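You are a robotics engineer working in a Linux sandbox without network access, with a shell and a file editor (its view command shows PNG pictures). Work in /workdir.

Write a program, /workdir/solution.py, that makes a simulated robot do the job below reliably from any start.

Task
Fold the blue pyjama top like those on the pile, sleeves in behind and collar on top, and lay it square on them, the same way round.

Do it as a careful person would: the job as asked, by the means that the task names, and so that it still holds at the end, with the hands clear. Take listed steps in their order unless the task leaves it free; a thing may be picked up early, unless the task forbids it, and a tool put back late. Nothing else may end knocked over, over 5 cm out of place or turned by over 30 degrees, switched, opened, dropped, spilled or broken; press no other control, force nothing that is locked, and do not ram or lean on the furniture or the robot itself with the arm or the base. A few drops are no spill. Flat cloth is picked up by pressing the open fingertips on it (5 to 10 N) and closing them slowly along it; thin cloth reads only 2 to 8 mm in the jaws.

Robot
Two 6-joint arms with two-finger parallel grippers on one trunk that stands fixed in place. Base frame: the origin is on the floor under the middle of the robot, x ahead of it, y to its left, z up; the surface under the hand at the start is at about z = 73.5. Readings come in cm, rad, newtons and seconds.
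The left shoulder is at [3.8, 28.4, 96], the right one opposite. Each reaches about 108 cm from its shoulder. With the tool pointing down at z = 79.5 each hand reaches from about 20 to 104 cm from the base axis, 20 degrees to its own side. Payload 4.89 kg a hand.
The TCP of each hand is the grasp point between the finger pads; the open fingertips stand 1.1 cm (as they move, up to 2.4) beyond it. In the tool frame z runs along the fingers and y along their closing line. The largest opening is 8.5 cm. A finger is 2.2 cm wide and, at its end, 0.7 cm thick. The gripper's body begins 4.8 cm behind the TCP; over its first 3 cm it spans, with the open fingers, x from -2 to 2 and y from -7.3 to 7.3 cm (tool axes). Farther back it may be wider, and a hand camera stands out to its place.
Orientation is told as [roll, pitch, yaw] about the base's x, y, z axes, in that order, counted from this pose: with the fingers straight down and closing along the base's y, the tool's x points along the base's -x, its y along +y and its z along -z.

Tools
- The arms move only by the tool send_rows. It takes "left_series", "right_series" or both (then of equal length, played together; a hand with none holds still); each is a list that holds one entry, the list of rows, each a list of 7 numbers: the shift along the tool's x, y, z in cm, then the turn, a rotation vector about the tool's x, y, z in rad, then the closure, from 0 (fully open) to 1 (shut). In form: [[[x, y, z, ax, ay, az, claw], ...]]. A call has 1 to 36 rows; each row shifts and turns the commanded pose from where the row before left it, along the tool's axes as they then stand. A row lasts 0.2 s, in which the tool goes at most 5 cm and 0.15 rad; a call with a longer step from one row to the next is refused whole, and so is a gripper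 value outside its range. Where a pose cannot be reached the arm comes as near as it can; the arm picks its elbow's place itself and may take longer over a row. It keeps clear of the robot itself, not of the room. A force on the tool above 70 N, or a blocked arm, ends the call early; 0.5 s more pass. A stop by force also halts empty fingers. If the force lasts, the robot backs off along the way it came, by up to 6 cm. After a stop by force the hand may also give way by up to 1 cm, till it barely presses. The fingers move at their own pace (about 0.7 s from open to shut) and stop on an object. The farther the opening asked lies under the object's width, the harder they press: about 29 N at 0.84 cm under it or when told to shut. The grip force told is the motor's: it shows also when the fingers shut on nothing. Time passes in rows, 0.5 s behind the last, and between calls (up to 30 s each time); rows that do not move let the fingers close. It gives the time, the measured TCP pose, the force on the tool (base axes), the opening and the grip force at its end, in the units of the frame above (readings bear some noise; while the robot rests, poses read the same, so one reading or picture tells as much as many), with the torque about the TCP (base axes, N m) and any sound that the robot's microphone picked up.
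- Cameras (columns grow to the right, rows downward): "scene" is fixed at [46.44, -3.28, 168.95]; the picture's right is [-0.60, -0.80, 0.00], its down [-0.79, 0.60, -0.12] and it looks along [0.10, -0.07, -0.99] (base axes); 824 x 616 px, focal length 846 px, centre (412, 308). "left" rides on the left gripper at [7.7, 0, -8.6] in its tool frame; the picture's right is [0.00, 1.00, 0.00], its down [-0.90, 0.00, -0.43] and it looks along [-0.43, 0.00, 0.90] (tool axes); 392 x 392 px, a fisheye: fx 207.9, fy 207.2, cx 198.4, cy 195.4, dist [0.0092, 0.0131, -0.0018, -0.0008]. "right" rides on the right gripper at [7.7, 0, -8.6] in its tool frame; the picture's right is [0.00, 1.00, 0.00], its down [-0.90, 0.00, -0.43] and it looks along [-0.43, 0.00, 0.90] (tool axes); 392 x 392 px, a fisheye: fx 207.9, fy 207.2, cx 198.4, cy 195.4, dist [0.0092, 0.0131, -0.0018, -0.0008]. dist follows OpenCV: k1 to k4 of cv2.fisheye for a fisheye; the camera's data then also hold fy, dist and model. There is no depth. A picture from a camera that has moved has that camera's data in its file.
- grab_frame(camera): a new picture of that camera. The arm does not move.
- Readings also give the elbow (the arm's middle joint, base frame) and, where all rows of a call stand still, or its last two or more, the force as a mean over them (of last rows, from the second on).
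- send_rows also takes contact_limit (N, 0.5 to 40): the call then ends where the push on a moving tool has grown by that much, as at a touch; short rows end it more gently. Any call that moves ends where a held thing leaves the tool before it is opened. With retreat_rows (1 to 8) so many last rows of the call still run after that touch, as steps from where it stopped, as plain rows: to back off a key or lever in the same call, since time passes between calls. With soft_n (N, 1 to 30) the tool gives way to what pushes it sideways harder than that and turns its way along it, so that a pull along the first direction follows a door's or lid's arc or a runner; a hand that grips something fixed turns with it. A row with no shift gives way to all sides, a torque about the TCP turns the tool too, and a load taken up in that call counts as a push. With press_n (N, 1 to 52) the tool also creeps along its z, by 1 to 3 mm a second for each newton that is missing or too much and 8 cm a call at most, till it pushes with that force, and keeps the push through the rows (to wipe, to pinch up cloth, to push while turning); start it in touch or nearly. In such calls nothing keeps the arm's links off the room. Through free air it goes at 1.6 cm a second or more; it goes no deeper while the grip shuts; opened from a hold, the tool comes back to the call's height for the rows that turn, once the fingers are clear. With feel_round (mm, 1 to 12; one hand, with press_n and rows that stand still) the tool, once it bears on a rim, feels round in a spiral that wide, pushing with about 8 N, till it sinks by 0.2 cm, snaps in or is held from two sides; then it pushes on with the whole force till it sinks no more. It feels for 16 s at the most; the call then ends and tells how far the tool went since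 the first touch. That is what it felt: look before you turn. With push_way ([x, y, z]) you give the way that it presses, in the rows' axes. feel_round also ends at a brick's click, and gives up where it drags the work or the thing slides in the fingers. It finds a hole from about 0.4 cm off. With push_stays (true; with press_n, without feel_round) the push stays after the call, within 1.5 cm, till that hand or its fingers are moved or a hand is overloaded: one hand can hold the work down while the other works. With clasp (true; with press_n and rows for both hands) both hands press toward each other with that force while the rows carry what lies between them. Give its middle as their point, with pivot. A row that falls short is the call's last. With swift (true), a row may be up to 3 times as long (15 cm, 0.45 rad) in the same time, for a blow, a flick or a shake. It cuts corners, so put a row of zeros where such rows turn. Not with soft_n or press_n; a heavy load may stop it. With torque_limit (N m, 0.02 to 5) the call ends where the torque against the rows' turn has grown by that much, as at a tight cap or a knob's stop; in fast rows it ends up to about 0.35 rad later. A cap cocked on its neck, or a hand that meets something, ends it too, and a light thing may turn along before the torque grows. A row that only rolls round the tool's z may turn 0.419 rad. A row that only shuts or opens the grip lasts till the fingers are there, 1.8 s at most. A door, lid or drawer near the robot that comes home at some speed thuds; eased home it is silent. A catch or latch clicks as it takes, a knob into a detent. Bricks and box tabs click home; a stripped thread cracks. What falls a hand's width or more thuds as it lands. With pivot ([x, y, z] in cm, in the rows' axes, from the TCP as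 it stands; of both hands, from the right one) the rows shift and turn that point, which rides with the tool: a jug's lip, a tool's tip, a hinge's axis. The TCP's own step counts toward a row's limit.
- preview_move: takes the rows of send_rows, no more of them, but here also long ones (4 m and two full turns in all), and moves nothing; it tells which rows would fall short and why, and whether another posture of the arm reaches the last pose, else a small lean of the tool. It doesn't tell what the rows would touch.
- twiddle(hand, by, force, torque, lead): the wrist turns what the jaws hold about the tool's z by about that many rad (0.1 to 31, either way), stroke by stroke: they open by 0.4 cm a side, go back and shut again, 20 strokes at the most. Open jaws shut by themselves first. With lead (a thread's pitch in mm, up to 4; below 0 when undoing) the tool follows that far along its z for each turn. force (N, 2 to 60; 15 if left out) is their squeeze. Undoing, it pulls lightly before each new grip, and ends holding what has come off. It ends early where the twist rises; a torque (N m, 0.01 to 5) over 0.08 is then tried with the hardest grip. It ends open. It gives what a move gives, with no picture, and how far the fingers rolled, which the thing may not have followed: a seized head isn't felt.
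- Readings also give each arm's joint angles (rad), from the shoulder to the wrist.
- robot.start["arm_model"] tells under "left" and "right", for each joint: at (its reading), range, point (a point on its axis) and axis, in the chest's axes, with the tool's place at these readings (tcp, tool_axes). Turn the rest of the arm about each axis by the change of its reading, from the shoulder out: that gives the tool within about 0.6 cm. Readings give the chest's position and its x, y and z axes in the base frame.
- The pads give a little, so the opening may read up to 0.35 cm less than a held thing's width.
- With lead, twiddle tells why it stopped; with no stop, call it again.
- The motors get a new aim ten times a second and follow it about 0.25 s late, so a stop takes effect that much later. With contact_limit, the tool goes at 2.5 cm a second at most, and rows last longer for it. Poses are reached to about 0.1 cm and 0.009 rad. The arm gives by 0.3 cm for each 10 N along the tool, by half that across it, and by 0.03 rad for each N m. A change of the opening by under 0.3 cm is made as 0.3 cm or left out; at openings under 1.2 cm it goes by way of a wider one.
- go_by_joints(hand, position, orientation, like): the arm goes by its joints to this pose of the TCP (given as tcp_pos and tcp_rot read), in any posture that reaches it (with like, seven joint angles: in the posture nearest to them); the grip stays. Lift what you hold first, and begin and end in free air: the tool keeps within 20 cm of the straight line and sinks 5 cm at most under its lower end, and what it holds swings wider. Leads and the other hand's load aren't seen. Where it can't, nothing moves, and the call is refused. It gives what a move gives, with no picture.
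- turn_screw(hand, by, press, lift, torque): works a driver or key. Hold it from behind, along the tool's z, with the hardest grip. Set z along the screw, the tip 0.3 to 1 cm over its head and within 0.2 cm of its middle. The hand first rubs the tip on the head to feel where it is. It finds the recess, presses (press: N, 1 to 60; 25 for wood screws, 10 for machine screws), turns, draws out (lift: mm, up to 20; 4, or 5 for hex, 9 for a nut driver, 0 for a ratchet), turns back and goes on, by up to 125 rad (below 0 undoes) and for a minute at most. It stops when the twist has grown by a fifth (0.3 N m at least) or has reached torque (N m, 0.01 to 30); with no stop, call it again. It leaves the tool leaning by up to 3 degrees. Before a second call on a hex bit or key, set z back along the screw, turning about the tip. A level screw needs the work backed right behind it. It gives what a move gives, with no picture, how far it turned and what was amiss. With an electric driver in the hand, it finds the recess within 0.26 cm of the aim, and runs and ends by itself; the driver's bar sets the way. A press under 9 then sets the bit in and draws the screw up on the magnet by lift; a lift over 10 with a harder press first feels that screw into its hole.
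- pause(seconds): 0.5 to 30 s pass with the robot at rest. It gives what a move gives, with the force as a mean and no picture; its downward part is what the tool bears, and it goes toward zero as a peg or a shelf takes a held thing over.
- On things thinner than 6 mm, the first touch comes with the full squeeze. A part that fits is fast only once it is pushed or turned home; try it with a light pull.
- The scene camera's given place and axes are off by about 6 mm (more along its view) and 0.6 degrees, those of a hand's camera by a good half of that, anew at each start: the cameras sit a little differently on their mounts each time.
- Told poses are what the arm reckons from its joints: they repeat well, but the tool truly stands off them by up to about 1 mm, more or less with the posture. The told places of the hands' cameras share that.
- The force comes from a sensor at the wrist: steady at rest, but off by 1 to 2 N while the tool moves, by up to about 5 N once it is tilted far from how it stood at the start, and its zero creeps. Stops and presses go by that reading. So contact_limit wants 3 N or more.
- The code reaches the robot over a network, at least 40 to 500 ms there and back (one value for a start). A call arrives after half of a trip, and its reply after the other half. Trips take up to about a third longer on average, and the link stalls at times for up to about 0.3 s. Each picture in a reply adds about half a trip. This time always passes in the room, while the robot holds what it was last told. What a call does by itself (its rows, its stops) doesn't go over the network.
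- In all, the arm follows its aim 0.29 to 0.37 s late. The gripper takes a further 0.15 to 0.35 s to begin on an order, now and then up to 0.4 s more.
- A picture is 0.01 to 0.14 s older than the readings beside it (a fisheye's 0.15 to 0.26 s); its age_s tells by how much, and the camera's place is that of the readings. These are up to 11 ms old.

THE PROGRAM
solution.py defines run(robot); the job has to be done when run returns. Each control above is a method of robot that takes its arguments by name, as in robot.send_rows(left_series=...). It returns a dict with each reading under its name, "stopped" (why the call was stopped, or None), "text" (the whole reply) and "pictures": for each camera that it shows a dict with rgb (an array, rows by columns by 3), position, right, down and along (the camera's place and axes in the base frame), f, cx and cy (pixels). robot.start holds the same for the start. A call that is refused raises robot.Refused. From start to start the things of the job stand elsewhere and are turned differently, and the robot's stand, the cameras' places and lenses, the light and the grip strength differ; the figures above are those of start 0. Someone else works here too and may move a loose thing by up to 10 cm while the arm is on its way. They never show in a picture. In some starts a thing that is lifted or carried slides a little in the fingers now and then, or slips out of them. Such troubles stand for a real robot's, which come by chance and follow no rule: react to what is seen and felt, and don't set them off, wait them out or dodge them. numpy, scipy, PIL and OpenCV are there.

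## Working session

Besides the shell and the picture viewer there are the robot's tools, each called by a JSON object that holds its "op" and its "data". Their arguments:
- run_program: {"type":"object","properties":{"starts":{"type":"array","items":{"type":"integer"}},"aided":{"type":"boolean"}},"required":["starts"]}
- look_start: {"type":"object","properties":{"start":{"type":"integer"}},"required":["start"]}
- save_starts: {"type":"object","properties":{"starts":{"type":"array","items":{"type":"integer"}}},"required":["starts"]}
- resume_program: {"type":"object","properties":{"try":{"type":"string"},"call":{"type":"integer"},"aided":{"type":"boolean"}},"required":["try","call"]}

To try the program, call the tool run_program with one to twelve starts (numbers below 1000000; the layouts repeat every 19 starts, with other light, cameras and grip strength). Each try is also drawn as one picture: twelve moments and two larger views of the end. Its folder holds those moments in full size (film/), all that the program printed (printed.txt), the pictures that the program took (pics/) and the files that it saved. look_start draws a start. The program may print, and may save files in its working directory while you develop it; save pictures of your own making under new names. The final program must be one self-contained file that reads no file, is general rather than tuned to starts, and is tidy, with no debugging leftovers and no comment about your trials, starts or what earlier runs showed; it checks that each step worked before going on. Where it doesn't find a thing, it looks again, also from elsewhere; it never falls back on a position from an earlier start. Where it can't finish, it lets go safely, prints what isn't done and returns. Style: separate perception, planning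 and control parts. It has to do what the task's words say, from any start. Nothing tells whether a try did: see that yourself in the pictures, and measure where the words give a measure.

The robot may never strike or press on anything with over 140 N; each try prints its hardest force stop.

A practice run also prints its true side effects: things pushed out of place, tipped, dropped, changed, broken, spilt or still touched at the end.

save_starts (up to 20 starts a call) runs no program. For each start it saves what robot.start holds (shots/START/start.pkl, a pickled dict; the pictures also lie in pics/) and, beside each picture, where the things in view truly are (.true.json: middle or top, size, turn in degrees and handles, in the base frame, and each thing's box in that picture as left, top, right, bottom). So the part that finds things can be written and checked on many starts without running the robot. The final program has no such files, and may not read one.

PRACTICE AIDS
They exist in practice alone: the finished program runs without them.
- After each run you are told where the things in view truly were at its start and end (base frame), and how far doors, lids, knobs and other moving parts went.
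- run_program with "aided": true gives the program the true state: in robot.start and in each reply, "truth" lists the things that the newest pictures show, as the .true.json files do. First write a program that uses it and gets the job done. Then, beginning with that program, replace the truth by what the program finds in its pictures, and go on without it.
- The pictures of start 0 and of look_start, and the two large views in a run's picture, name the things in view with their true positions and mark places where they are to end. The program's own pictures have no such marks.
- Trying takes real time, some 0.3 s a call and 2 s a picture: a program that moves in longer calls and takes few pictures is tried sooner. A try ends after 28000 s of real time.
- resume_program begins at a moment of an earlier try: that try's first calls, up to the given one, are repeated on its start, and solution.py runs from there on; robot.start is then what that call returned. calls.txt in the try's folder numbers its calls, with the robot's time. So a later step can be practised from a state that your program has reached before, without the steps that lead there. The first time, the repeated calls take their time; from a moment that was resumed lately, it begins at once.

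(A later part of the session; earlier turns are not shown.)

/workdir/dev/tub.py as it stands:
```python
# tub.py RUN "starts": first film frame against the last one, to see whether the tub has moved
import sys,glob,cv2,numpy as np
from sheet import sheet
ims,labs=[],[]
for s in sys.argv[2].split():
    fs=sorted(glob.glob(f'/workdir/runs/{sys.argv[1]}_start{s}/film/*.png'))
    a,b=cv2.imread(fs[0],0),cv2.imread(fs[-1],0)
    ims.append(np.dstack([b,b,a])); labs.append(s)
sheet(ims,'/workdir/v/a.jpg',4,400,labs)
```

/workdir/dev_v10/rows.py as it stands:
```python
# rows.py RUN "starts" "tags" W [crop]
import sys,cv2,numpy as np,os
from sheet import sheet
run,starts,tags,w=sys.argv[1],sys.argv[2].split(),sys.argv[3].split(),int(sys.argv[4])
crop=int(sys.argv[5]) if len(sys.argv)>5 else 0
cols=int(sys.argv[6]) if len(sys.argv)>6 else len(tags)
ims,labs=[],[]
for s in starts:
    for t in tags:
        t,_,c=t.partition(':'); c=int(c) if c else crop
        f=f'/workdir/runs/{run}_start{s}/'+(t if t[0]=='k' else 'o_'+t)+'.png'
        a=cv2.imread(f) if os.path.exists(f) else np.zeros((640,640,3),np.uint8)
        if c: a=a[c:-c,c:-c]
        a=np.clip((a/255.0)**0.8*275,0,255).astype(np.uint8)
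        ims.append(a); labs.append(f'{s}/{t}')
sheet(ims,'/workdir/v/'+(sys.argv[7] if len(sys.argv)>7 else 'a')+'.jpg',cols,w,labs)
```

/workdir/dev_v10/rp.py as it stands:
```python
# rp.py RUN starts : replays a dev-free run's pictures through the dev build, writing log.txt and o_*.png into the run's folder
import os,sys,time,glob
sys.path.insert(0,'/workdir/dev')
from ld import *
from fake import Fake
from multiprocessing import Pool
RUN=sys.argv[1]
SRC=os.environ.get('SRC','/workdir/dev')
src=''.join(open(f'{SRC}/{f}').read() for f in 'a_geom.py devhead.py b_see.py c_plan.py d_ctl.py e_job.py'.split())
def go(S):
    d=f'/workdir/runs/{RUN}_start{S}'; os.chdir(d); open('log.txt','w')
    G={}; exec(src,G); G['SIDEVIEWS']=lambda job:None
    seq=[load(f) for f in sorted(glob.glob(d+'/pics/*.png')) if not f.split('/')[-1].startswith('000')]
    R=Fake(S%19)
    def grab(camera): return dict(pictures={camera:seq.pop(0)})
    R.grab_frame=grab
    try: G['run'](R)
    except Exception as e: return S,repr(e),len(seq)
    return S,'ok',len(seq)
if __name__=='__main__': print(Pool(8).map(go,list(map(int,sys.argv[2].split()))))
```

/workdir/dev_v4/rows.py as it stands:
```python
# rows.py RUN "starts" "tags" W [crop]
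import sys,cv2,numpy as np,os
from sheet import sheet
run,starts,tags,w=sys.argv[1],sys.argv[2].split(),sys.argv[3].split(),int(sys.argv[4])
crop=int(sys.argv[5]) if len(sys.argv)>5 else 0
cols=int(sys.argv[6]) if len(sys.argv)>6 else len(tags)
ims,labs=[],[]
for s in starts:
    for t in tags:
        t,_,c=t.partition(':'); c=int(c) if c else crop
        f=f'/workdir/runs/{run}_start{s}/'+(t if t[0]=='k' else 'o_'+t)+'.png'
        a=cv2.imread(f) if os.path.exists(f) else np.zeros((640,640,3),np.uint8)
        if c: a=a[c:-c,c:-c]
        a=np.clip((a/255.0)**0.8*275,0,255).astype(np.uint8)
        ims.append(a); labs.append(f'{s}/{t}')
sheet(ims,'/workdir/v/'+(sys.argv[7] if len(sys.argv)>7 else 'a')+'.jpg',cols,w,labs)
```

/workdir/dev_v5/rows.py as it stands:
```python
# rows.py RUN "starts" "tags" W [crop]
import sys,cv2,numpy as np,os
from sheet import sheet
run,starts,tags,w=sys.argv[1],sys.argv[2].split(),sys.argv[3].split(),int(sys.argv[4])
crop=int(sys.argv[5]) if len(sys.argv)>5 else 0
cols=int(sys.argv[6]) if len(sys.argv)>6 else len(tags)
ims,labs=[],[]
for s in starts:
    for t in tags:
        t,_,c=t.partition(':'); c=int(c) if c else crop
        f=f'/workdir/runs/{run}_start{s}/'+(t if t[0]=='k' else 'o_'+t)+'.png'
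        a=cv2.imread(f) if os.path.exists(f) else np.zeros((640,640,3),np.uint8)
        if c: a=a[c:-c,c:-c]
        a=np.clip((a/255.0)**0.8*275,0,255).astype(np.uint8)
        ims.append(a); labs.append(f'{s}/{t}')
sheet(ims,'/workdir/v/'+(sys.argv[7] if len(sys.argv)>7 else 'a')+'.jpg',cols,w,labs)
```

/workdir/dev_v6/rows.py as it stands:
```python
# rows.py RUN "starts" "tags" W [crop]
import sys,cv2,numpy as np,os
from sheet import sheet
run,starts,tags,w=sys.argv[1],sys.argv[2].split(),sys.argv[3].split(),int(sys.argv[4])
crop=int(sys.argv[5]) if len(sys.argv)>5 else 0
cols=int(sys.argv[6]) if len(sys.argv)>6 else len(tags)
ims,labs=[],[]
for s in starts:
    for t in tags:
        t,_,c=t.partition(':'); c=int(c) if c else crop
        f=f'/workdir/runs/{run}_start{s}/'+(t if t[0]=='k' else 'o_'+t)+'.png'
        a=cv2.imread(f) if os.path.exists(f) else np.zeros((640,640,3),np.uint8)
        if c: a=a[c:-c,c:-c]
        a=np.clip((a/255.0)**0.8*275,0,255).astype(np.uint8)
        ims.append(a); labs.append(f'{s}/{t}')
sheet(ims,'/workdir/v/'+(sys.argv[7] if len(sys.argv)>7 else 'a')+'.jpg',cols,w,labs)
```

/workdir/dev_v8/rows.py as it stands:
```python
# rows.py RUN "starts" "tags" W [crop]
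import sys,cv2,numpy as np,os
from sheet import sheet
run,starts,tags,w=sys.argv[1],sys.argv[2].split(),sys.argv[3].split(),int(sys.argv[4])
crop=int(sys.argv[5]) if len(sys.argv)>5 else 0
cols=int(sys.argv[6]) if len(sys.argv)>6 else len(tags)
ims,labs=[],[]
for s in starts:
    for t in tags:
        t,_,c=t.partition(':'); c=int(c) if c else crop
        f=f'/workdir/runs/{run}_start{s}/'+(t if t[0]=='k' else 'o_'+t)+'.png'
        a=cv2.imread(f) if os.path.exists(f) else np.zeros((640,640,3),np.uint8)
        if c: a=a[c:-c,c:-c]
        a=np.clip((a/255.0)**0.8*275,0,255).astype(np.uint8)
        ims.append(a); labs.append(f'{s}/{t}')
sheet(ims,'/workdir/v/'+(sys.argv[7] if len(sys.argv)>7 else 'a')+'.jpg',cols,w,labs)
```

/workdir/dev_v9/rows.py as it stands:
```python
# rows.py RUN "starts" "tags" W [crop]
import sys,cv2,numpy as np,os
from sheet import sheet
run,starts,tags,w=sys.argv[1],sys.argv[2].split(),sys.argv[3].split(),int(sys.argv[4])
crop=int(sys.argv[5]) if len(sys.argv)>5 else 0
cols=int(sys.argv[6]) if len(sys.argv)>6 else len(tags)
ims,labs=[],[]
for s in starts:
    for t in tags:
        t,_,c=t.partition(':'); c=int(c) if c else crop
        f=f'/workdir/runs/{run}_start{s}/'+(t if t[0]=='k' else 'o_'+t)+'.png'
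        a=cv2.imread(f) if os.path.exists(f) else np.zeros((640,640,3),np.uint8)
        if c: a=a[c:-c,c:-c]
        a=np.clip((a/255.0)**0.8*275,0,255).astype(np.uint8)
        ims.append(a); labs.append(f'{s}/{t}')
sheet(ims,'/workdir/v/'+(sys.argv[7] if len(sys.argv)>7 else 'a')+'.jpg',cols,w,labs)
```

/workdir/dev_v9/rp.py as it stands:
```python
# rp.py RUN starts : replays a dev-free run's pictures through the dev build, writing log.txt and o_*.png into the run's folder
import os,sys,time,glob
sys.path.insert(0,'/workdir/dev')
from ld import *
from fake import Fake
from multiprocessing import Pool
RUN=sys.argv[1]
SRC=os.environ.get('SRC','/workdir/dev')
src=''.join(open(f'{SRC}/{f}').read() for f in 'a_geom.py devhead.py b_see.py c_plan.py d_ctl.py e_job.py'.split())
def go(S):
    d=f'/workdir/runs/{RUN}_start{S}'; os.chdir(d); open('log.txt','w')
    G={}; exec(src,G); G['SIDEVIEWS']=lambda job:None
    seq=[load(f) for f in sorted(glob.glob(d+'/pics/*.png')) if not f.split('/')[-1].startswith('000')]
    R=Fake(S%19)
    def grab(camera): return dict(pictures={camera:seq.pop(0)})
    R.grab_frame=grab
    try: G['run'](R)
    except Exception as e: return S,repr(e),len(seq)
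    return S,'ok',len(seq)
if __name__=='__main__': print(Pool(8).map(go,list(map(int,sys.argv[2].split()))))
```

{"op": "run_program", "data": {"starts": [210,211,212,213,214,215,216,224,227,232,235,251], "aided": false}}

```text
start 210: the program ran to its end; ended at 276 s after 110 calls; force stops 0; side effects: none; picture: runs/029_start210/film.png
truly, at the start (base frame, cm): blue pyjama top middle [52.8, -21.9, 77.0], its own corners (two of the hem, then the upper outer ends) [[54.0, -26.3, 73.8], [54.1, -22.2, 73.6], [59.3, -16.3, 73.6], [42.9, -25.3, 73.6]], the middle of its top edge [50.6, -16.8, 74.2], 21% lying open; laundry tub middle [83.7, 4.0, 75.7], turned -86.0 degrees; grey paperback book middle [83.0, 37.0, 105.5], turned -84.0 degrees; front half of the grey paperback book middle [83.0, 37.0, 106.4], turned to -0.0 degrees (shut 0.0, open 180.0); cover of the grey paperback book middle [83.0, 37.0, 106.9], turned to -0.0 degrees (shut 0.0, open 180.0); folded pyjama top middle [45.9, -68.9, 76.6], turned -99.0 degrees; folded pyjama top middle [45.7, -69.1, 74.5], turned -101.0 degrees
truly, at the end (base frame, cm): blue pyjama top middle [45.3, -68.7, 79.0], its own corners (two of the hem, then the upper outer ends) [[53.2, -66.0, 79.6], [51.9, -72.0, 78.3], [47.5, -69.1, 78.7], [49.0, -73.0, 79.6]], the middle of its top edge [56.5, -70.2, 77.8], 28% lying open
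truly, parts that move: front half of the grey paperback book turns from 0 (shut) to 180 (open) degrees: -0 at the start, -0 to -0 on the way, -0 at the end; cover of the grey paperback book turns from 0 (shut) to 180 (open) degrees: -0 at the start, -0 to -0 on the way, -0 at the end

start 211: the program ran to its end; ended at 287 s after 117 calls; force stops 0; side effects: none; picture: runs/029_start211/film.png
truly, at the start (base frame, cm): blue pyjama top middle [49.9, -2.9, 77.0], its own corners (two of the hem, then the upper outer ends) [[51.0, -7.4, 73.8], [51.2, -3.2, 73.6], [56.5, 2.6, 73.6], [40.0, -6.2, 73.6]], the middle of its top edge [47.8, 2.2, 74.1], 21% lying open; laundry tub middle [83.7, 14.0, 75.7], turned -86.0 degrees; grey paperback book middle [83.0, 47.0, 105.5], turned -84.0 degrees; front half of the grey paperback book middle [83.0, 47.0, 106.4], turned to -0.0 degrees (shut 0.0, open 180.0); cover of the grey paperback book middle [83.0, 47.0, 106.9], turned to -0.0 degrees (shut 0.0, open 180.0); folded pyjama top middle [49.4, -60.1, 76.6], turned -67.0 degrees; folded pyjama top middle [49.1, -59.9, 74.5], turned -69.0 degrees
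truly, at the end (base frame, cm): blue pyjama top middle [48.2, -60.1, 78.9], its own corners (two of the hem, then the upper outer ends) [[53.3, -53.4, 78.6], [55.1, -60.9, 79.1], [50.2, -60.8, 78.3], [52.0, -60.3, 79.7]], the middle of its top edge [59.2, -55.3, 77.8], 30% lying open; folded pyjama top middle [49.4, -60.1, 76.6], turned -67.0 degrees; folded pyjama top middle [49.1, -59.9, 74.5], turned -69.0 degrees
truly, parts that move: front half of the grey paperback book turns from 0 (shut) to 180 (open) degrees: -0 at the start, -0 to -0 on the way, -0 at the end; cover of the grey paperback book turns from 0 (shut) to 180 (open) degrees: -0 at the start, -0 to -0 on the way, -0 at the end

start 212: the program ran to its end; ended at 287 s after 118 calls; force stops 0; side effects: none; picture: runs/029_start212/film.png
truly, at the start (base frame, cm): blue pyjama top middle [51.9, -14.5, 77.0], its own corners (two of the hem, then the upper outer ends) [[54.2, -18.4, 73.8], [53.2, -14.4, 73.6], [56.6, -7.3, 73.6], [43.3, -20.4, 73.6]], the middle of its top edge [48.4, -10.2, 74.1], 21% lying open; folded pyjama top middle [50.8, -60.9, 76.6], turned -88.0 degrees; folded pyjama top middle [50.7, -60.6, 74.5], turned -91.0 degrees; cover of the grey paperback book middle [83.0, 37.0, 106.9], turned to -0.0 degrees (shut 0.0, open 180.0); front half of the grey paperback book middle [83.0, 37.0, 106.4], turned to -0.0 degrees (shut 0.0, open 180.0); grey paperback book middle [83.0, 37.0, 105.5], turned -84.0 degrees; laundry tub middle [83.7, 4.0, 75.7], turned -86.0 degrees
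truly, at the end (base frame, cm): blue pyjama top middle [50.0, -61.2, 78.9], its own corners (two of the hem, then the upper outer ends) [[58.5, -55.9, 78.7], [56.8, -63.7, 78.5], [51.8, -60.4, 78.9], [53.8, -64.3, 79.4]], the middle of its top edge [62.2, -61.6, 77.8], 29% lying open; folded pyjama top middle [50.8, -61.0, 76.6], turned -90.0 degrees
truly, parts that move: cover of the grey paperback book turns from 0 (shut) to 180 (open) degrees: -0 at the start, -0 to -0 on the way, -0 at the end; front half of the grey paperback book turns from 0 (shut) to 180 (open) degrees: -0 at the start, -0 to -0 on the way, -0 at the end

start 213: the program ran to its end; ended at 302 s after 119 calls; force stops 0; side effects: none; picture: runs/029_start213/film.png
truly, at the start (base frame, cm): blue pyjama top middle [45.9, -20.6, 77.0], its own corners (two of the hem, then the upper outer ends) [[47.4, -25.0, 73.8], [47.2, -20.9, 73.6], [52.1, -14.7, 73.6], [36.2, -24.5, 73.6]], the middle of its top edge [43.5, -15.7, 74.2], 21% lying open; laundry tub middle [78.7, -1.0, 75.7], turned -86.0 degrees; folded pyjama top middle [46.7, -79.8, 76.6], turned -60.0 degrees; folded pyjama top middle [46.3, -79.9, 74.5], turned -62.0 degrees; grey paperback book middle [78.0, 32.0, 105.5], turned -84.0 degrees; front half of the grey paperback book middle [78.0, 32.0, 106.4], turned to -0.0 degrees (shut 0.0, open 180.0); cover of the grey paperback book middle [78.0, 32.0, 106.9], turned to -0.0 degrees (shut 0.0, open 180.0)
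truly, at the end (base frame, cm): blue pyjama top middle [45.2, -80.1, 78.8], its own corners (two of the hem, then the upper outer ends) [[48.6, -73.6, 78.5], [51.3, -80.0, 78.4], [47.2, -80.4, 78.1], [51.5, -79.4, 79.7]], the middle of its top edge [55.6, -73.0, 77.8], 32% lying open; cover of the grey paperback book middle [78.0, 32.0, 106.9], turned to -0.0 degrees (shut 0.0, open 180.0); front half of the grey paperback book middle [78.0, 32.0, 106.4], turned to -0.0 degrees (shut 0.0, open 180.0); grey paperback book middle [78.0, 32.0, 105.5], turned -84.0 degrees
truly, parts that move: front half of the grey paperback book turns from 0 (shut) to 180 (open) degrees: -0 at the start, -0 to -0 on the way, -0 at the end; cover of the grey paperback book turns from 0 (shut) to 180 (open) degrees: -0 at the start, -0 to -0 on the way, -0 at the end

start 214: the program ran to its end; ended at 457 s after 186 calls; force stops 0; side effects: none; picture: runs/029_start214/film.png
truly, at the start (base frame, cm): blue pyjama top middle [54.9, -13.7, 77.0], its own corners (two of the hem, then the upper outer ends) [[53.8, -18.2, 73.8], [55.9, -14.6, 73.6], [63.3, -11.9, 73.6], [44.6, -11.9, 73.6]], the middle of its top edge [55.4, -8.2, 74.2], 21% lying open; laundry tub middle [88.7, 9.0, 75.7], turned -86.0 degrees
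truly, at the end (base frame, cm): blue pyjama top middle [51.9, -61.3, 79.0], its own corners (two of the hem, then the upper outer ends) [[59.1, -58.0, 78.5], [58.8, -62.8, 78.5], [52.9, -60.9, 78.7], [56.9, -64.1, 79.2]], the middle of its top edge [63.9, -60.0, 77.8], 29% lying open

start 215: the program ran to its end; ended at 274 s after 112 calls; force stops 0; side effects: none; picture: runs/029_start215/film.png
truly, at the start (base frame, cm): blue pyjama top middle [39.0, -4.5, 77.0], its own corners (two of the hem, then the upper outer ends) [[39.7, -9.1, 73.8], [40.2, -5.0, 73.6], [46.0, 0.3, 73.6], [28.8, -6.9, 73.6]], the middle of its top edge [37.3, 0.7, 74.2], 21% lying open; laundry tub middle [73.7, 14.0, 75.7], turned -86.0 degrees; grey paperback book middle [73.0, 47.0, 105.5], turned -84.0 degrees; front half of the grey paperback book middle [73.0, 47.0, 106.4], turned to -0.0 degrees (shut 0.0, open 180.0); cover of the grey paperback book middle [73.0, 47.0, 106.9], turned to -0.0 degrees (shut 0.0, open 180.0); folded pyjama top middle [39.9, -67.0, 76.6], turned -88.0 degrees; folded pyjama top middle [39.8, -66.6, 74.5], turned -91.0 degrees
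truly, at the end (base frame, cm): blue pyjama top middle [38.8, -67.3, 79.1], its own corners (two of the hem, then the upper outer ends) [[46.6, -62.3, 78.5], [45.3, -70.6, 78.7], [40.8, -67.1, 78.2], [41.8, -70.0, 80.3]], the middle of its top edge [50.7, -66.9, 77.8], 29% lying open; cover of the grey paperback book middle [73.0, 47.0, 106.9], turned to -0.0 degrees (shut 0.0, open 180.0); front half of the grey paperback book middle [73.0, 47.0, 106.4], turned to -0.0 degrees (shut 0.0, open 180.0); grey paperback book middle [73.0, 47.0, 105.5], turned -84.0 degrees
truly, parts that move: front half of the grey paperback book turns from 0 (shut) to 180 (open) degrees: -0 at the start, -0 to -0 on the way, -0 at the end; cover of the grey paperback book turns from 0 (shut) to 180 (open) degrees: -0 at the start, -0 to -0 on the way, -0 at the end

start 216: the program ran to its end; ended at 289 s after 120 calls; force stops 0; side effects: none; picture: runs/029_start216/film.png
truly, at the start (base frame, cm): blue pyjama top middle [56.4, -27.3, 77.0], its own corners (two of the hem, then the upper outer ends) [[56.7, -31.9, 73.8], [57.6, -27.8, 73.6], [63.7, -22.9, 73.6], [46.0, -28.9, 73.6]], the middle of its top edge [55.1, -21.9, 74.1], 21% lying open; folded pyjama top middle [53.9, -78.8, 76.6], turned -84.0 degrees; folded pyjama top middle [53.9, -78.1, 74.5], turned -87.0 degrees
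truly, at the end (base frame, cm): blue pyjama top middle [52.7, -78.9, 78.9], its own corners (two of the hem, then the upper outer ends) [[59.5, -75.1, 78.6], [59.6, -80.5, 78.8], [54.0, -78.4, 79.1], [56.9, -79.8, 79.6]], the middle of its top edge [64.6, -77.8, 77.8], 30% lying open
truly, parts that move: cover of the grey paperback book turns from 0 (shut) to 180 (open) degrees: -0 at the start, -0 to -0 on the way, -0 at the end; front half of the grey paperback book turns from 0 (shut) to 180 (open) degrees: -0 at the start, -0 to -0 on the way, -0 at the end

start 224: the program ran to its end; ended at 275 s after 121 calls; force stops 0; side effects: none; picture: runs/029_start224/film.png
truly, at the start (base frame, cm): blue pyjama top middle [64.7, -24.5, 77.0], its own corners (two of the hem, then the upper outer ends) [[66.6, -28.7, 73.8], [66.0, -24.6, 73.6], [70.0, -17.9, 73.6], [55.5, -29.7, 73.6]], the middle of its top edge [61.6, -19.9, 74.1], 20% lying open; folded pyjama top middle [65.5, -72.1, 76.6], turned -105.0 degrees; folded pyjama top middle [65.3, -71.9, 74.5], turned -107.0 degrees
truly, at the end (base frame, cm): blue pyjama top middle [64.1, -71.2, 78.9], its own corners (two of the hem, then the upper outer ends) [[74.2, -69.7, 78.6], [70.6, -77.1, 78.8], [65.7, -71.6, 78.1], [67.8, -74.4, 78.8]], the middle of its top edge [75.2, -72.1, 77.8], 28% lying open
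truly, parts that move: front half of the grey paperback book turns from 0 (shut) to 180 (open) degrees: -0 at the start, -0 to -0 on the way, -0 at the end; cover of the grey paperback book turns from 0 (shut) to 180 (open) degrees: -0 at the start, -0 to -0 on the way, -0 at the end

start 227: the program ran to its end; ended at 334 s after 121 calls; force stops 0; side effects: none; picture: runs/029_start227/film.png
truly, at the start (base frame, cm): blue pyjama top middle [60.8, -42.9, 77.0], its own corners (two of the hem, then the upper outer ends) [[60.8, -47.6, 73.8], [62.0, -43.6, 73.6], [68.5, -39.2, 73.6], [50.4, -43.7, 73.6]], the middle of its top edge [60.0, -37.5, 74.1], 21% lying open
truly, at the end (base frame, cm): blue pyjama top middle [68.3, -93.8, 78.8], its own corners (two of the hem, then the upper outer ends) [[75.0, -89.3, 78.5], [74.3, -96.0, 78.5], [71.6, -89.4, 78.5], [74.4, -94.8, 79.1]], the middle of its top edge [80.5, -91.8, 77.8], 31% lying open
truly, parts that move: cover of the grey paperback book turns from 0 (shut) to 180 (open) degrees: -0 at the start, -0 to -0 on the way, -0 at the end; front half of the grey paperback book turns from 0 (shut) to 180 (open) degrees: -0 at the start, -0 to -0 on the way, -0 at the end

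start 232: the program ran to its end; ended at 309 s after 117 calls; force stops 0; side effects: none; picture: runs/029_start232/film.png
truly, at the start (base frame, cm): blue pyjama top middle [45.9, -20.7, 77.0], its own corners (two of the hem, then the upper outer ends) [[47.3, -25.1, 73.8], [47.2, -20.9, 73.6], [52.1, -14.7, 73.6], [36.2, -24.6, 73.6]], the middle of its top edge [43.5, -15.7, 74.2], 21% lying open; laundry tub middle [78.7, -1.0, 75.7], turned -86.0 degrees; folded pyjama top middle [46.7, -79.8, 76.6], turned -60.0 degrees; folded pyjama top middle [46.3, -79.9, 74.5], turned -62.0 degrees; grey paperback book middle [78.0, 32.0, 105.5], turned -84.0 degrees; front half of the grey paperback book middle [78.0, 32.0, 106.4], turned to -0.0 degrees (shut 0.0, open 180.0); cover of the grey paperback book middle [78.0, 32.0, 106.9], turned to -0.0 degrees (shut 0.0, open 180.0)
truly, at the end (base frame, cm): blue pyjama top middle [46.2, -80.8, 78.8], its own corners (two of the hem, then the upper outer ends) [[51.1, -73.8, 78.6], [52.8, -80.7, 78.6], [50.2, -80.5, 78.2], [51.7, -82.3, 79.2]], the middle of its top edge [56.7, -74.5, 77.7], 31% lying open; cover of the grey paperback book middle [78.0, 32.0, 106.9], turned to -0.0 degrees (shut 0.0, open 180.0); front half of the grey paperback book middle [78.0, 32.0, 106.4], turned to -0.0 degrees (shut 0.0, open 180.0); grey paperback book middle [78.0, 32.0, 105.5], turned -84.0 degrees
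truly, parts that move: front half of the grey paperback book turns from 0 (shut) to 180 (open) degrees: -0 at the start, -0 to -0 on the way, -0 at the end; cover of the grey paperback book turns from 0 (shut) to 180 (open) degrees: -0 at the start, -0 to -0 on the way, -0 at the end

start 235: the program ran to its end; ended at 269 s after 118 calls; force stops 0; side effects: none; picture: runs/029_start235/film.png
truly, at the start (base frame, cm): blue pyjama top middle [56.4, -27.3, 77.0], its own corners (two of the hem, then the upper outer ends) [[56.7, -31.9, 73.8], [57.6, -27.8, 73.6], [63.7, -22.9, 73.6], [46.0, -28.9, 73.6]], the middle of its top edge [55.1, -21.9, 74.1], 21% lying open
truly, at the end (base frame, cm): blue pyjama top middle [52.6, -78.6, 78.9], its own corners (two of the hem, then the upper outer ends) [[58.6, -75.1, 78.6], [59.0, -80.1, 78.6], [54.8, -80.2, 78.4], [58.0, -80.2, 79.6]], the middle of its top edge [64.9, -76.4, 77.8], 31% lying open
truly, parts that move: cover of the grey paperback book turns from 0 (shut) to 180 (open) degrees: -0 at the start, -0 to -0 on the way, -0 at the end; front half of the grey paperback book turns from 0 (shut) to 180 (open) degrees: -0 at the start, -0 to -0 on the way, -0 at the end

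start 251: the program ran to its end; ended at 281 s after 117 calls; force stops 0; side effects: none; picture: runs/029_start251/film.png
truly, at the start (base frame, cm): blue pyjama top middle [45.9, -20.6, 77.0], its own corners (two of the hem, then the upper outer ends) [[47.4, -25.0, 73.8], [47.2, -20.9, 73.6], [52.1, -14.7, 73.6], [36.2, -24.5, 73.6]], the middle of its top edge [43.5, -15.7, 74.2], 21% lying open; folded pyjama top middle [46.7, -79.8, 76.6], turned -60.0 degrees; folded pyjama top middle [46.3, -79.9, 74.5], turned -62.0 degrees
truly, at the end (base frame, cm): blue pyjama top middle [46.7, -80.2, 78.9], its own corners (two of the hem, then the upper outer ends) [[52.2, -72.9, 78.5], [54.0, -79.2, 78.6], [49.6, -76.4, 78.8], [51.5, -81.7, 79.0]], the middle of its top edge [57.3, -74.9, 77.5], 31% lying open; cover of the grey paperback book middle [78.0, 32.0, 106.9], turned to -0.0 degrees (shut 0.0, open 180.0); front half of the grey paperback book middle [78.0, 32.0, 106.4], turned to -0.0 degrees (shut 0.0, open 180.0); grey paperback book middle [78.0, 32.0, 105.5], turned -84.0 degrees
truly, parts that move: cover of the grey paperback book turns from 0 (shut) to 180 (open) degrees: -0 at the start, -0 to -0 on the way, -0 at the end; front half of the grey paperback book turns from 0 (shut) to 180 (open) degrees: -0 at the start, -0 to -0 on the way, -0 at the end
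```

```bash
cd /workdir/dev; S="210 211 212 213 214 215 216 224 227 232 235 251"; for s in $S; do echo "$s: $(cat ../runs/029_start$s/printed.txt | head -5)"; done; python3 rp.py 029 "$S"; python3 tub.py 029 "$S"; cp ../v/a.jpg ../v/b.jpg; cat w2.py; python3 w2.py 029 "$S" last; grep -H "^STACK\|^PACKET" ../runs/029_start*/log.txt | cut -c13-220
```

```text
210: 
211: 
212: 
213: 
214: 
215: 
216: 
224: 
227: 
232: 
235: 
251: 
[(210, 'ok', 0), (211, 'ok', 0), (212, 'ok', 0), (213, 'ok', 0), (214, 'ok', 0), (215, 'ok', 0), (216, 'ok', 0), (224, 'ok', 0), (227, 'ok', 0), (232, 'ok', 0), (235, 'ok', 0), (251, 'ok', 0)]
# w2.py RUN "starts" [last]: placements, turned into the pile's frame, with the true top item drawn
import sys,cv2,numpy as np,os,pickle,re
from sheet import sheet
os.makedirs('/tmp/sm_start70',exist_ok=True); os.chdir('/tmp/sm_start70')
TR={0:(72.1,-53.5,-80),1:(45.9,-68.9,-99),2:(49.4,-60.1,-67),3:(50.8,-61,-88),4:(46.7,-79.8,-60),5:(53.1,-62,-87),6:(39.9,-67,-88),7:(53.9,-78.8,-84),8:(54.3,-74.3,-122),9:(56.1,-63.2,-108),10:(41.4,-53.8,-117),11:(63.2,-69.3,-89),12:(56.6,-54.4,-74),15:(65.5,-72.1,-105),16:(53.2,-64.1,-104),17:(55.1,-51.1,-92),13:(50.5,-65.3,-94),14:(41.6,-55.1,-69),18:(70.1,-93.9,-82)}
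G={}; exec(open('/workdir/solution.py').read(),G); globals().update({k:G[k] for k in 'Frame Camera direction'.split()})
num=lambda l:[float(x) for x in re.findall(r'-?\d+\.?\d*(?:e-?\d+)?',l)]
run=sys.argv[1]; ims,labs=[],[]
for s in sys.argv[2].split():
    d=f'/workdir/runs/{run}_start{s}/'; v=0; got=[]
    for l in open(d+'log.txt'):
        if l.startswith('VIEW'): v=int(l.split()[1])
        if l.startswith('MOUNT'): m=np.array(num(l)[1:8])/[1,1,1,57,57,57,100]
        if l.startswith('PILE'): p=num(l)
        if l.startswith('STACK'): got.append(v)
    if not got: continue
    v=got[-1 if len(sys.argv)>3 else 0]
    F=Frame(p[6:8],direction(np.radians(p[9]+90))) if len(p)>9 and p[8]>76 else Frame(p[:2],direction(np.radians(p[2])))
    if int(s)%19 in TR: t=TR[int(s)%19]; F=Frame(t[:2],direction(np.radians(t[2]+90)))
    cam=Camera(pickle.load(open(d+f'cam_{v}.pkl','rb')),m); k=15; n=16
    a,b=np.meshgrid(np.arange(n*k,-n*k,-1)/k,np.arange(n*k,-n*k,-1)/k,indexing='ij')
    uv=cam.project(np.dstack([F.at(a,b),np.full(a.shape,78.7)])).astype(np.float32)
    im=cv2.remap(cam.rgb,uv[...,0],uv[...,1],cv2.INTER_CUBIC)[...,::-1].astype(float)
    im=np.clip((im/np.median(im[200:280,100:380,0]))**1.1*175,0,255).astype(np.uint8).copy()
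    for g,c in ((0,(0,255,0)),(2.5,(0,0,255))):
        for sa in (-1,1):
            for sb in (-1,1):
                q=np.array([n-sb*(9.45+g),n-sa*(11.45+g)])*k
                for e in ((sb*30,0),(0,sa*30)): cv2.line(im,tuple(q.astype(int)),tuple((q+e).astype(int)),c,1)
    ims.append(im); labs.append(f'{s}/{v}')
sheet(ims,'/workdir/v/a.jpg',4,470,labs)
start210/log.txt:PACKET [ 55.02 -26.84] 3.04 L 23.2 w 18.3 marks [10.75  0.34] []
start210/log.txt:STACK union [-11.29  -9.4 ] [11.89 10.02] ('miss 1.1', array([ 0.14, -0.65]), 'turn -2.0') over 0.7
start211/log.txt:PACKET [ 53.82 -20.74] -2.99 L 23.4 w 18.2 marks [11.31  0.35] []
start211/log.txt:STACK union [-11.89  -9.32] [11.7   9.97] ('miss 0.8', array([-0.28, -0.52]), 'turn 1.5') over 0.6
start212/log.txt:PACKET [ 55.16 -18.45] 3.11 L 23.5 w 18.4 marks [10.4  -0.19] []
start212/log.txt:STACK union [-11.32 -10.2 ] [11.68  9.44] ('miss 2.1', array([ 0.67, -1.09]), 'turn -4.8') over 0.9
start213/log.txt:PACKET [ 51.71 -19.12] 3.10 L 24.5 w 19.0 marks [11.7   0.39] []
start213/log.txt:STACK union [-12.52  -9.73] [12.39 10.89] ('miss 1.0', array([-0.18, -0.58]), 'turn 2.1') over 1.4
start214/log.txt:PACKET [ 59.42 -19.92] 3.08 L 23.3 w 18.1 marks [10.93  0.54] []
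start214/log.txt:STACK union [-11.72  -8.97] [11.54 10.8 ] ('miss 0.5', array([-0.26, -0.16]), 'turn 1.2') over 1.5
start215/log.txt:PACKET [ 52.17 -20.92] 3.07 L 23.5 w 18.1 marks [10.51  0.54] []
start215/log.txt:STACK union [-11.76  -9.99] [11.47  9.05] ('miss 2.2', array([ 0.46, -1.37]), 'turn -3.7') over 0.6
start216/log.txt:PACKET [ 56.18 -27.17] 3.14 L 24.0 w 19.7 marks [11.14  0.02] []
start216/log.txt:STACK union [-11.98 -10.06] [11.64 10.61] ('miss 1.3', array([-0.07, -1.07]), 'turn -0.9') over 1.3
start224/log.txt:PACKET [ 65.04 -13.9 ] 3.12 L 22.9 w 19.5 marks [10.02  0.74] []
start224/log.txt:STACK union [-12.26  -9.95] [11.04 11.44] ('miss 0.8', array([-0.43, -0.09]), 'turn 1.9') over 2.1
start227/log.txt:PACKET [ 63.63 -20.8 ] -3.01 L 24.3 w 18.8 marks [11.63 -0.68] []
start227/log.txt:STACK union [-12.15 -10.48] [11.94 11.55] ('miss 0.3', array([ 0.06, -0.2 ]), 'turn 0.4') over 2.1
start232/log.txt:PACKET [ 50.01 -19.7 ] 3.05 L 24.2 w 18.6 marks [11.51  0.54] []
start232/log.txt:STACK union [-12.03 -10.91] [11.98  9.48] ('miss 2.8', array([ 0.2 , -1.65]), 'turn -5.1') over 1.5
start235/log.txt:PACKET [ 55.52 -27.98] 3.03 L 24.2 w 18.8 marks [11.27  0.08] []
start235/log.txt:STACK union [-12.15 -10.  ] [12.12 10.94] ('miss 0.7', array([ 0.33, -0.32]), 'turn 1.8') over 1.6
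start251/log.txt:PACKET [ 50.81 -17.9 ] 3.12 L 23.9 w 18.9 marks [10.92  0.71] []
start251/log.txt:STACK union [-11.36 -11.18] [12.03  9.76] ('miss 2.6', array([ 0.84, -1.48]), 'turn -5.2') over 1.7
```

View /workdir/v/a.jpg

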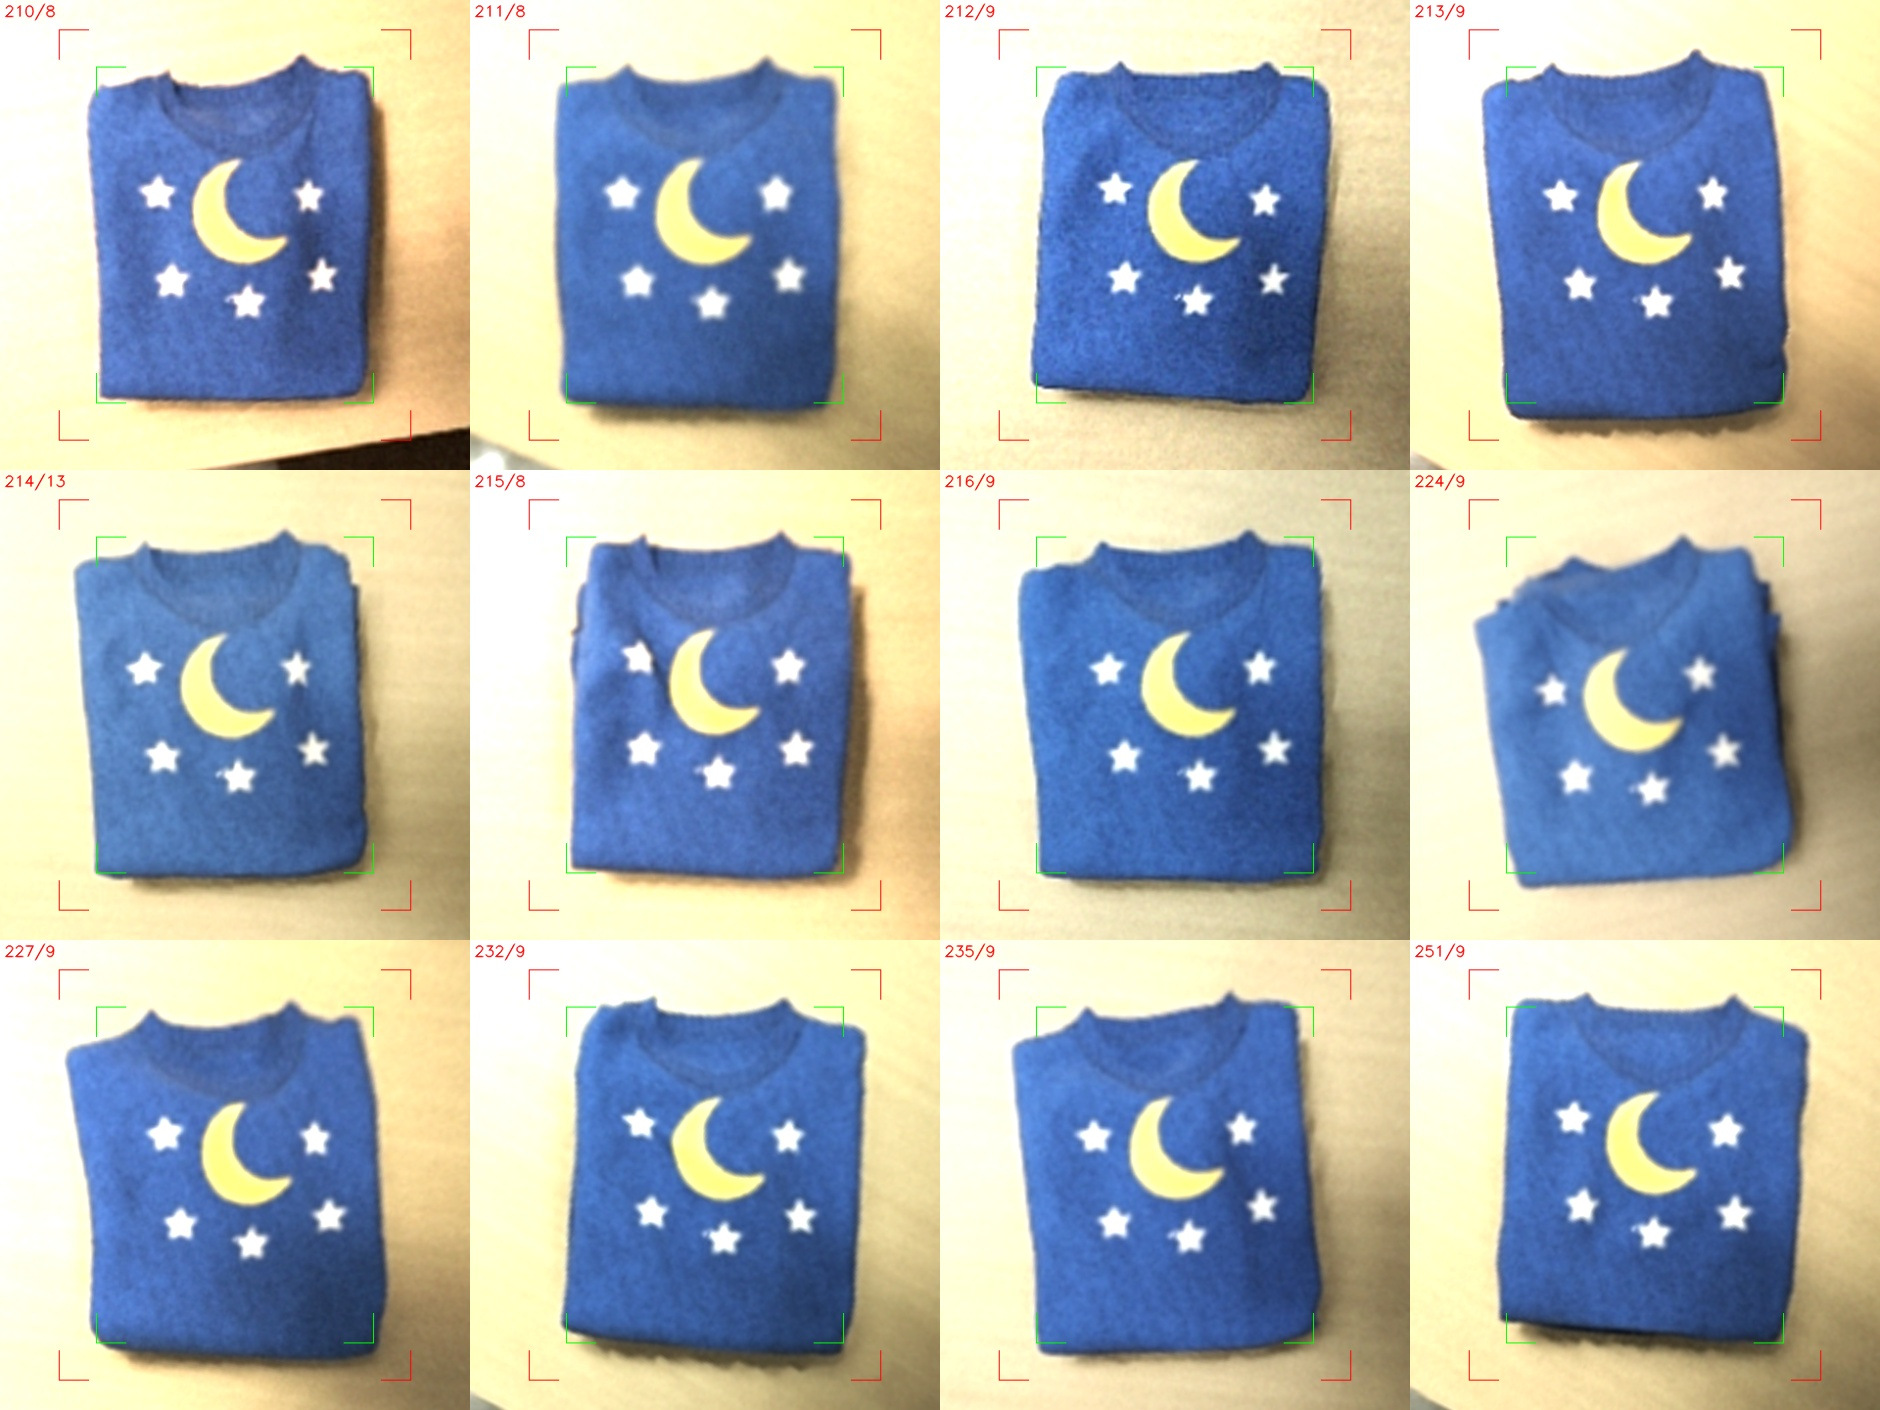

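View /workdir/v/b.jpg

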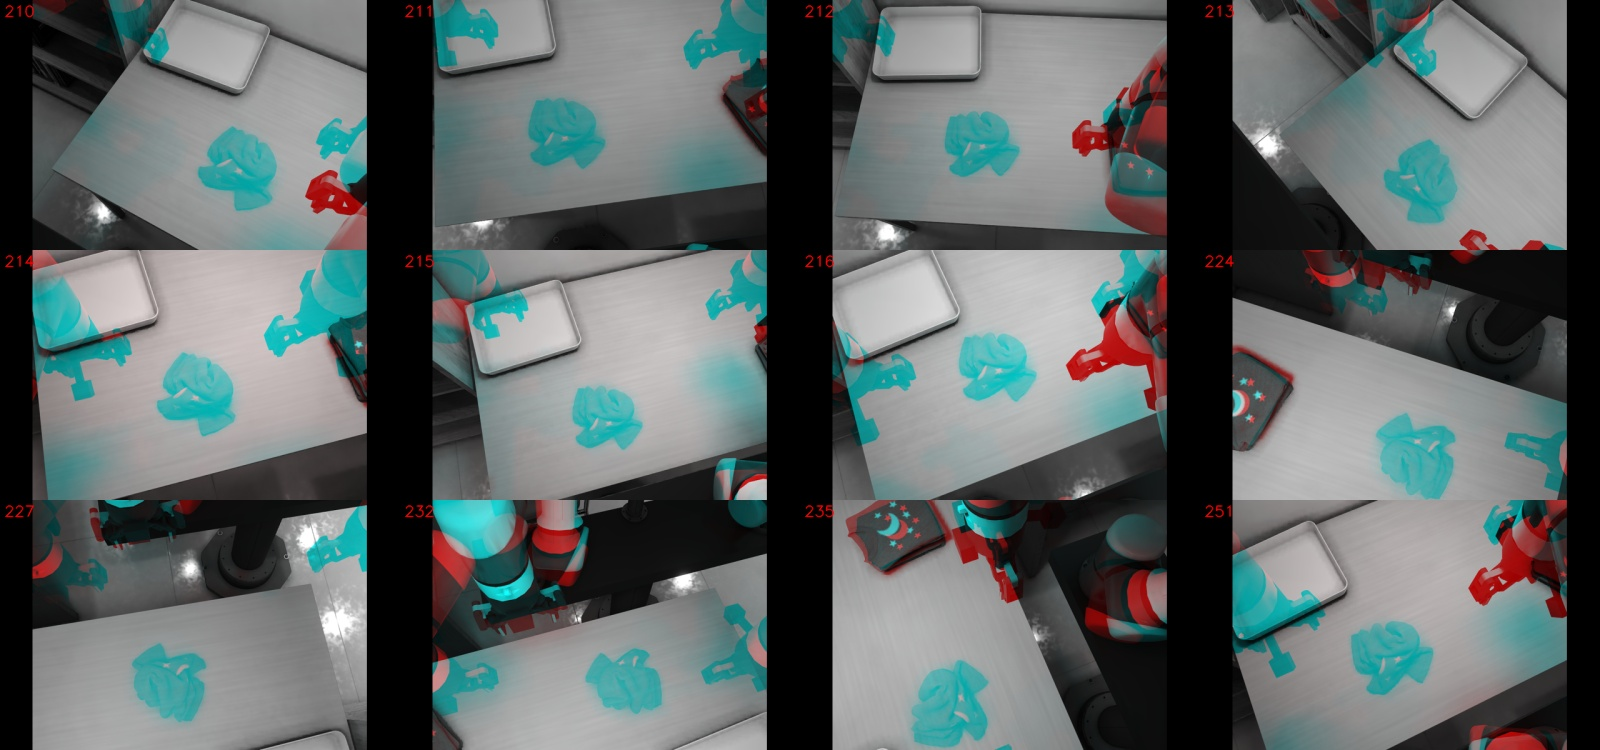

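```bash
cd /workdir/dev; python3 rows.py 029 "224" "2 3 4 5 6 7 8 9" 400 0 4 a; python3 rows.py 029 "214" "1 2 3 4 5 6 7 8 9 10 11 12" 400 0 4 b; grep -v "  mv\|^PLAN\|^VIEW" ../runs/029_start224/log.txt | cut -c1-200; grep "^PLAN" ../runs/029_start224/log.txt | tr '\n' ' '; echo;  grep -v "  mv\|^PLAN\|^VIEW" ../runs/029_start214/log.txt | cut -c1-200
```

```text
MOUNT 4 [ 0.02  0.13 -0.01  0.31 -0.34  0.06 -0.1 ] 77.19
PILE [ 65.56 -72.11] -15.0 22.7 x 18.7 top 78.0 []
SITE [ 38.2 -12. ] 0.0 table [ 39.2 109.   12.8] [(array([ 79.7 , -23.87]), array([109.09,  12.41]))]
FLAT [ 51.4  -22.28] 0.00 L 27.8 w 30.6 flat 0.525 marks 3 [25.25 19.81] [ 23.53 -25.39]
FLAT [ 39.2  -23.55] 0.01 L 42.5 w 31.2 flat 0.968 marks 0 [31.76 23.88] [ 33.7  -20.56]
PEEL -1
FLAT [ 38.46 -13.47] -0.02 L 43.5 w 31.4 flat 0.950 marks 0 [32.97 23.89] [ 32.95 -24.53]
SIDE -1 [-8.25 -8.55 -8.66 -8.77 -8.87 -8.77 -8.67 -8.77 -8.48 -7.58]
SIDE 1 [8.12 9.05 9.18 9.31 9.44 9.37 9.3  9.43 9.36 9.29]
CRAMP 1.3 [ 81.68 -15.51]
STRIP [ 36.33 -14.18] -0.02 L 43.8 w 18.2
INSET 0.0 drawn 8.8
PACKET [ 65.04 -13.9 ] 3.12 L 22.9 w 19.5 marks [10.02  0.74] []
PILE [ 65.57 -72.13] -14.6 22.8 x 18.6 top 78.0 []
TOW cost 25.86 n 95 [  0.55   3.28  10.5   32.18  58.7   76.58  92.91 104.25] lever 35.1 trim -4.5
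STACK union [-12.26  -9.95] [11.04 11.44] ('miss 0.8', array([-0.43, -0.09]), 'turn 1.9') over 2.1
PLAN twists 1 cost 0.20 PLAN twists 1 cost 1.36 PLAN twists 1 cost 1.36 PLAN twists 1 cost 0.02 PLAN twists 1 cost 0.02 PLAN twists 1 cost 0.23 PLAN twists 1 cost 0.13 PLAN twists 1 cost 0.31 PLAN twists 1 cost 0.07 PLAN twists 1 cost 0.58 PLAN twists 1 cost 0.43 
MOUNT 4 [ 0.1   0.17 -0.01  0.03  0.08 -0.34  0.31] 77.14
PILE [ 53.04 -61.94] 2.5 22.5 x 18.7 top 77.9 []
SITE [ 34.6 -18. ] 0.0 table [ 33.6 103.2  27.4] [(array([74.36, -8.58]), array([103.47,  27.21]))]
FLAT [ 43.95 -27.34] -0.02 L 28.2 w 31.0 flat 0.523 marks 2 [25.69 20.78] [ 27.07 -24.2 ]
FLAT [ 34.2  -29.46] 0.02 L 42.3 w 31.4 flat 0.915 marks 0 [35.75 16.72] [ 34.22 -18.85]
PEEL -1
FLAT [ 35.76 -19.29] -0.01 L 42.8 w 31.2 flat 0.948 marks 0 [35.92 16.94] [ 32.8  -24.29]
PEEL 1
FLAT [ 44.23 -34.57] 0.18 L 33.6 w 29.0 flat 0.590 marks 0 [31.39 15.21] [ 18.52 -15.39]
FLAT [ 35.19 -29.76] 0.02 L 41.5 w 31.2 flat 0.917 marks 0 [31.44 18.43] [ 31.89 -22.59]
FLAT [ 34.2  -18.31] -0.03 L 42.9 w 31.2 flat 0.935 marks 0 [33.92 18.61] [ 31.67 -25.06]
PEEL 1
FLAT [ 35.4 -28.4] 0.01 L 42.6 w 31.4 flat 0.950 marks 0 [28.94 21.01] [ 33.24 -24.42]
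FLAT [ 34.6  -18.34] -0.03 L 42.6 w 31.4 flat 0.949 marks 0 [29.58 21.62] [ 32.94 -24.7 ]
SIDE -1 [-8.47 -8.3  -7.92 -7.74 -8.16 -8.18 -8.2  -8.41 -8.45 -8.47]
SIDE 1 [8.11 8.59 9.08 9.16 9.44 9.52 9.38 9.27 9.35 9.03]
STRIP [ 34.07 -18.33] -0.05 L 43.2 w 17.4
INSET 0.0 drawn 6.2
PACKET [ 59.42 -19.92] 3.08 L 23.3 w 18.1 marks [10.93  0.54] []
PILE [ 53.14 -61.91] 2.5 22.7 x 18.5 top 77.9 []
TOW cost 5.65 n 90 [-0.02  0.37  1.4   4.74 13.17 33.61 73.72 97.5 ] lever 32.2 trim -0.8
STACK union [-11.72  -8.97] [11.54 10.8 ] ('miss 0.5', array([-0.26, -0.16]), 'turn 1.2') over 1.5
```

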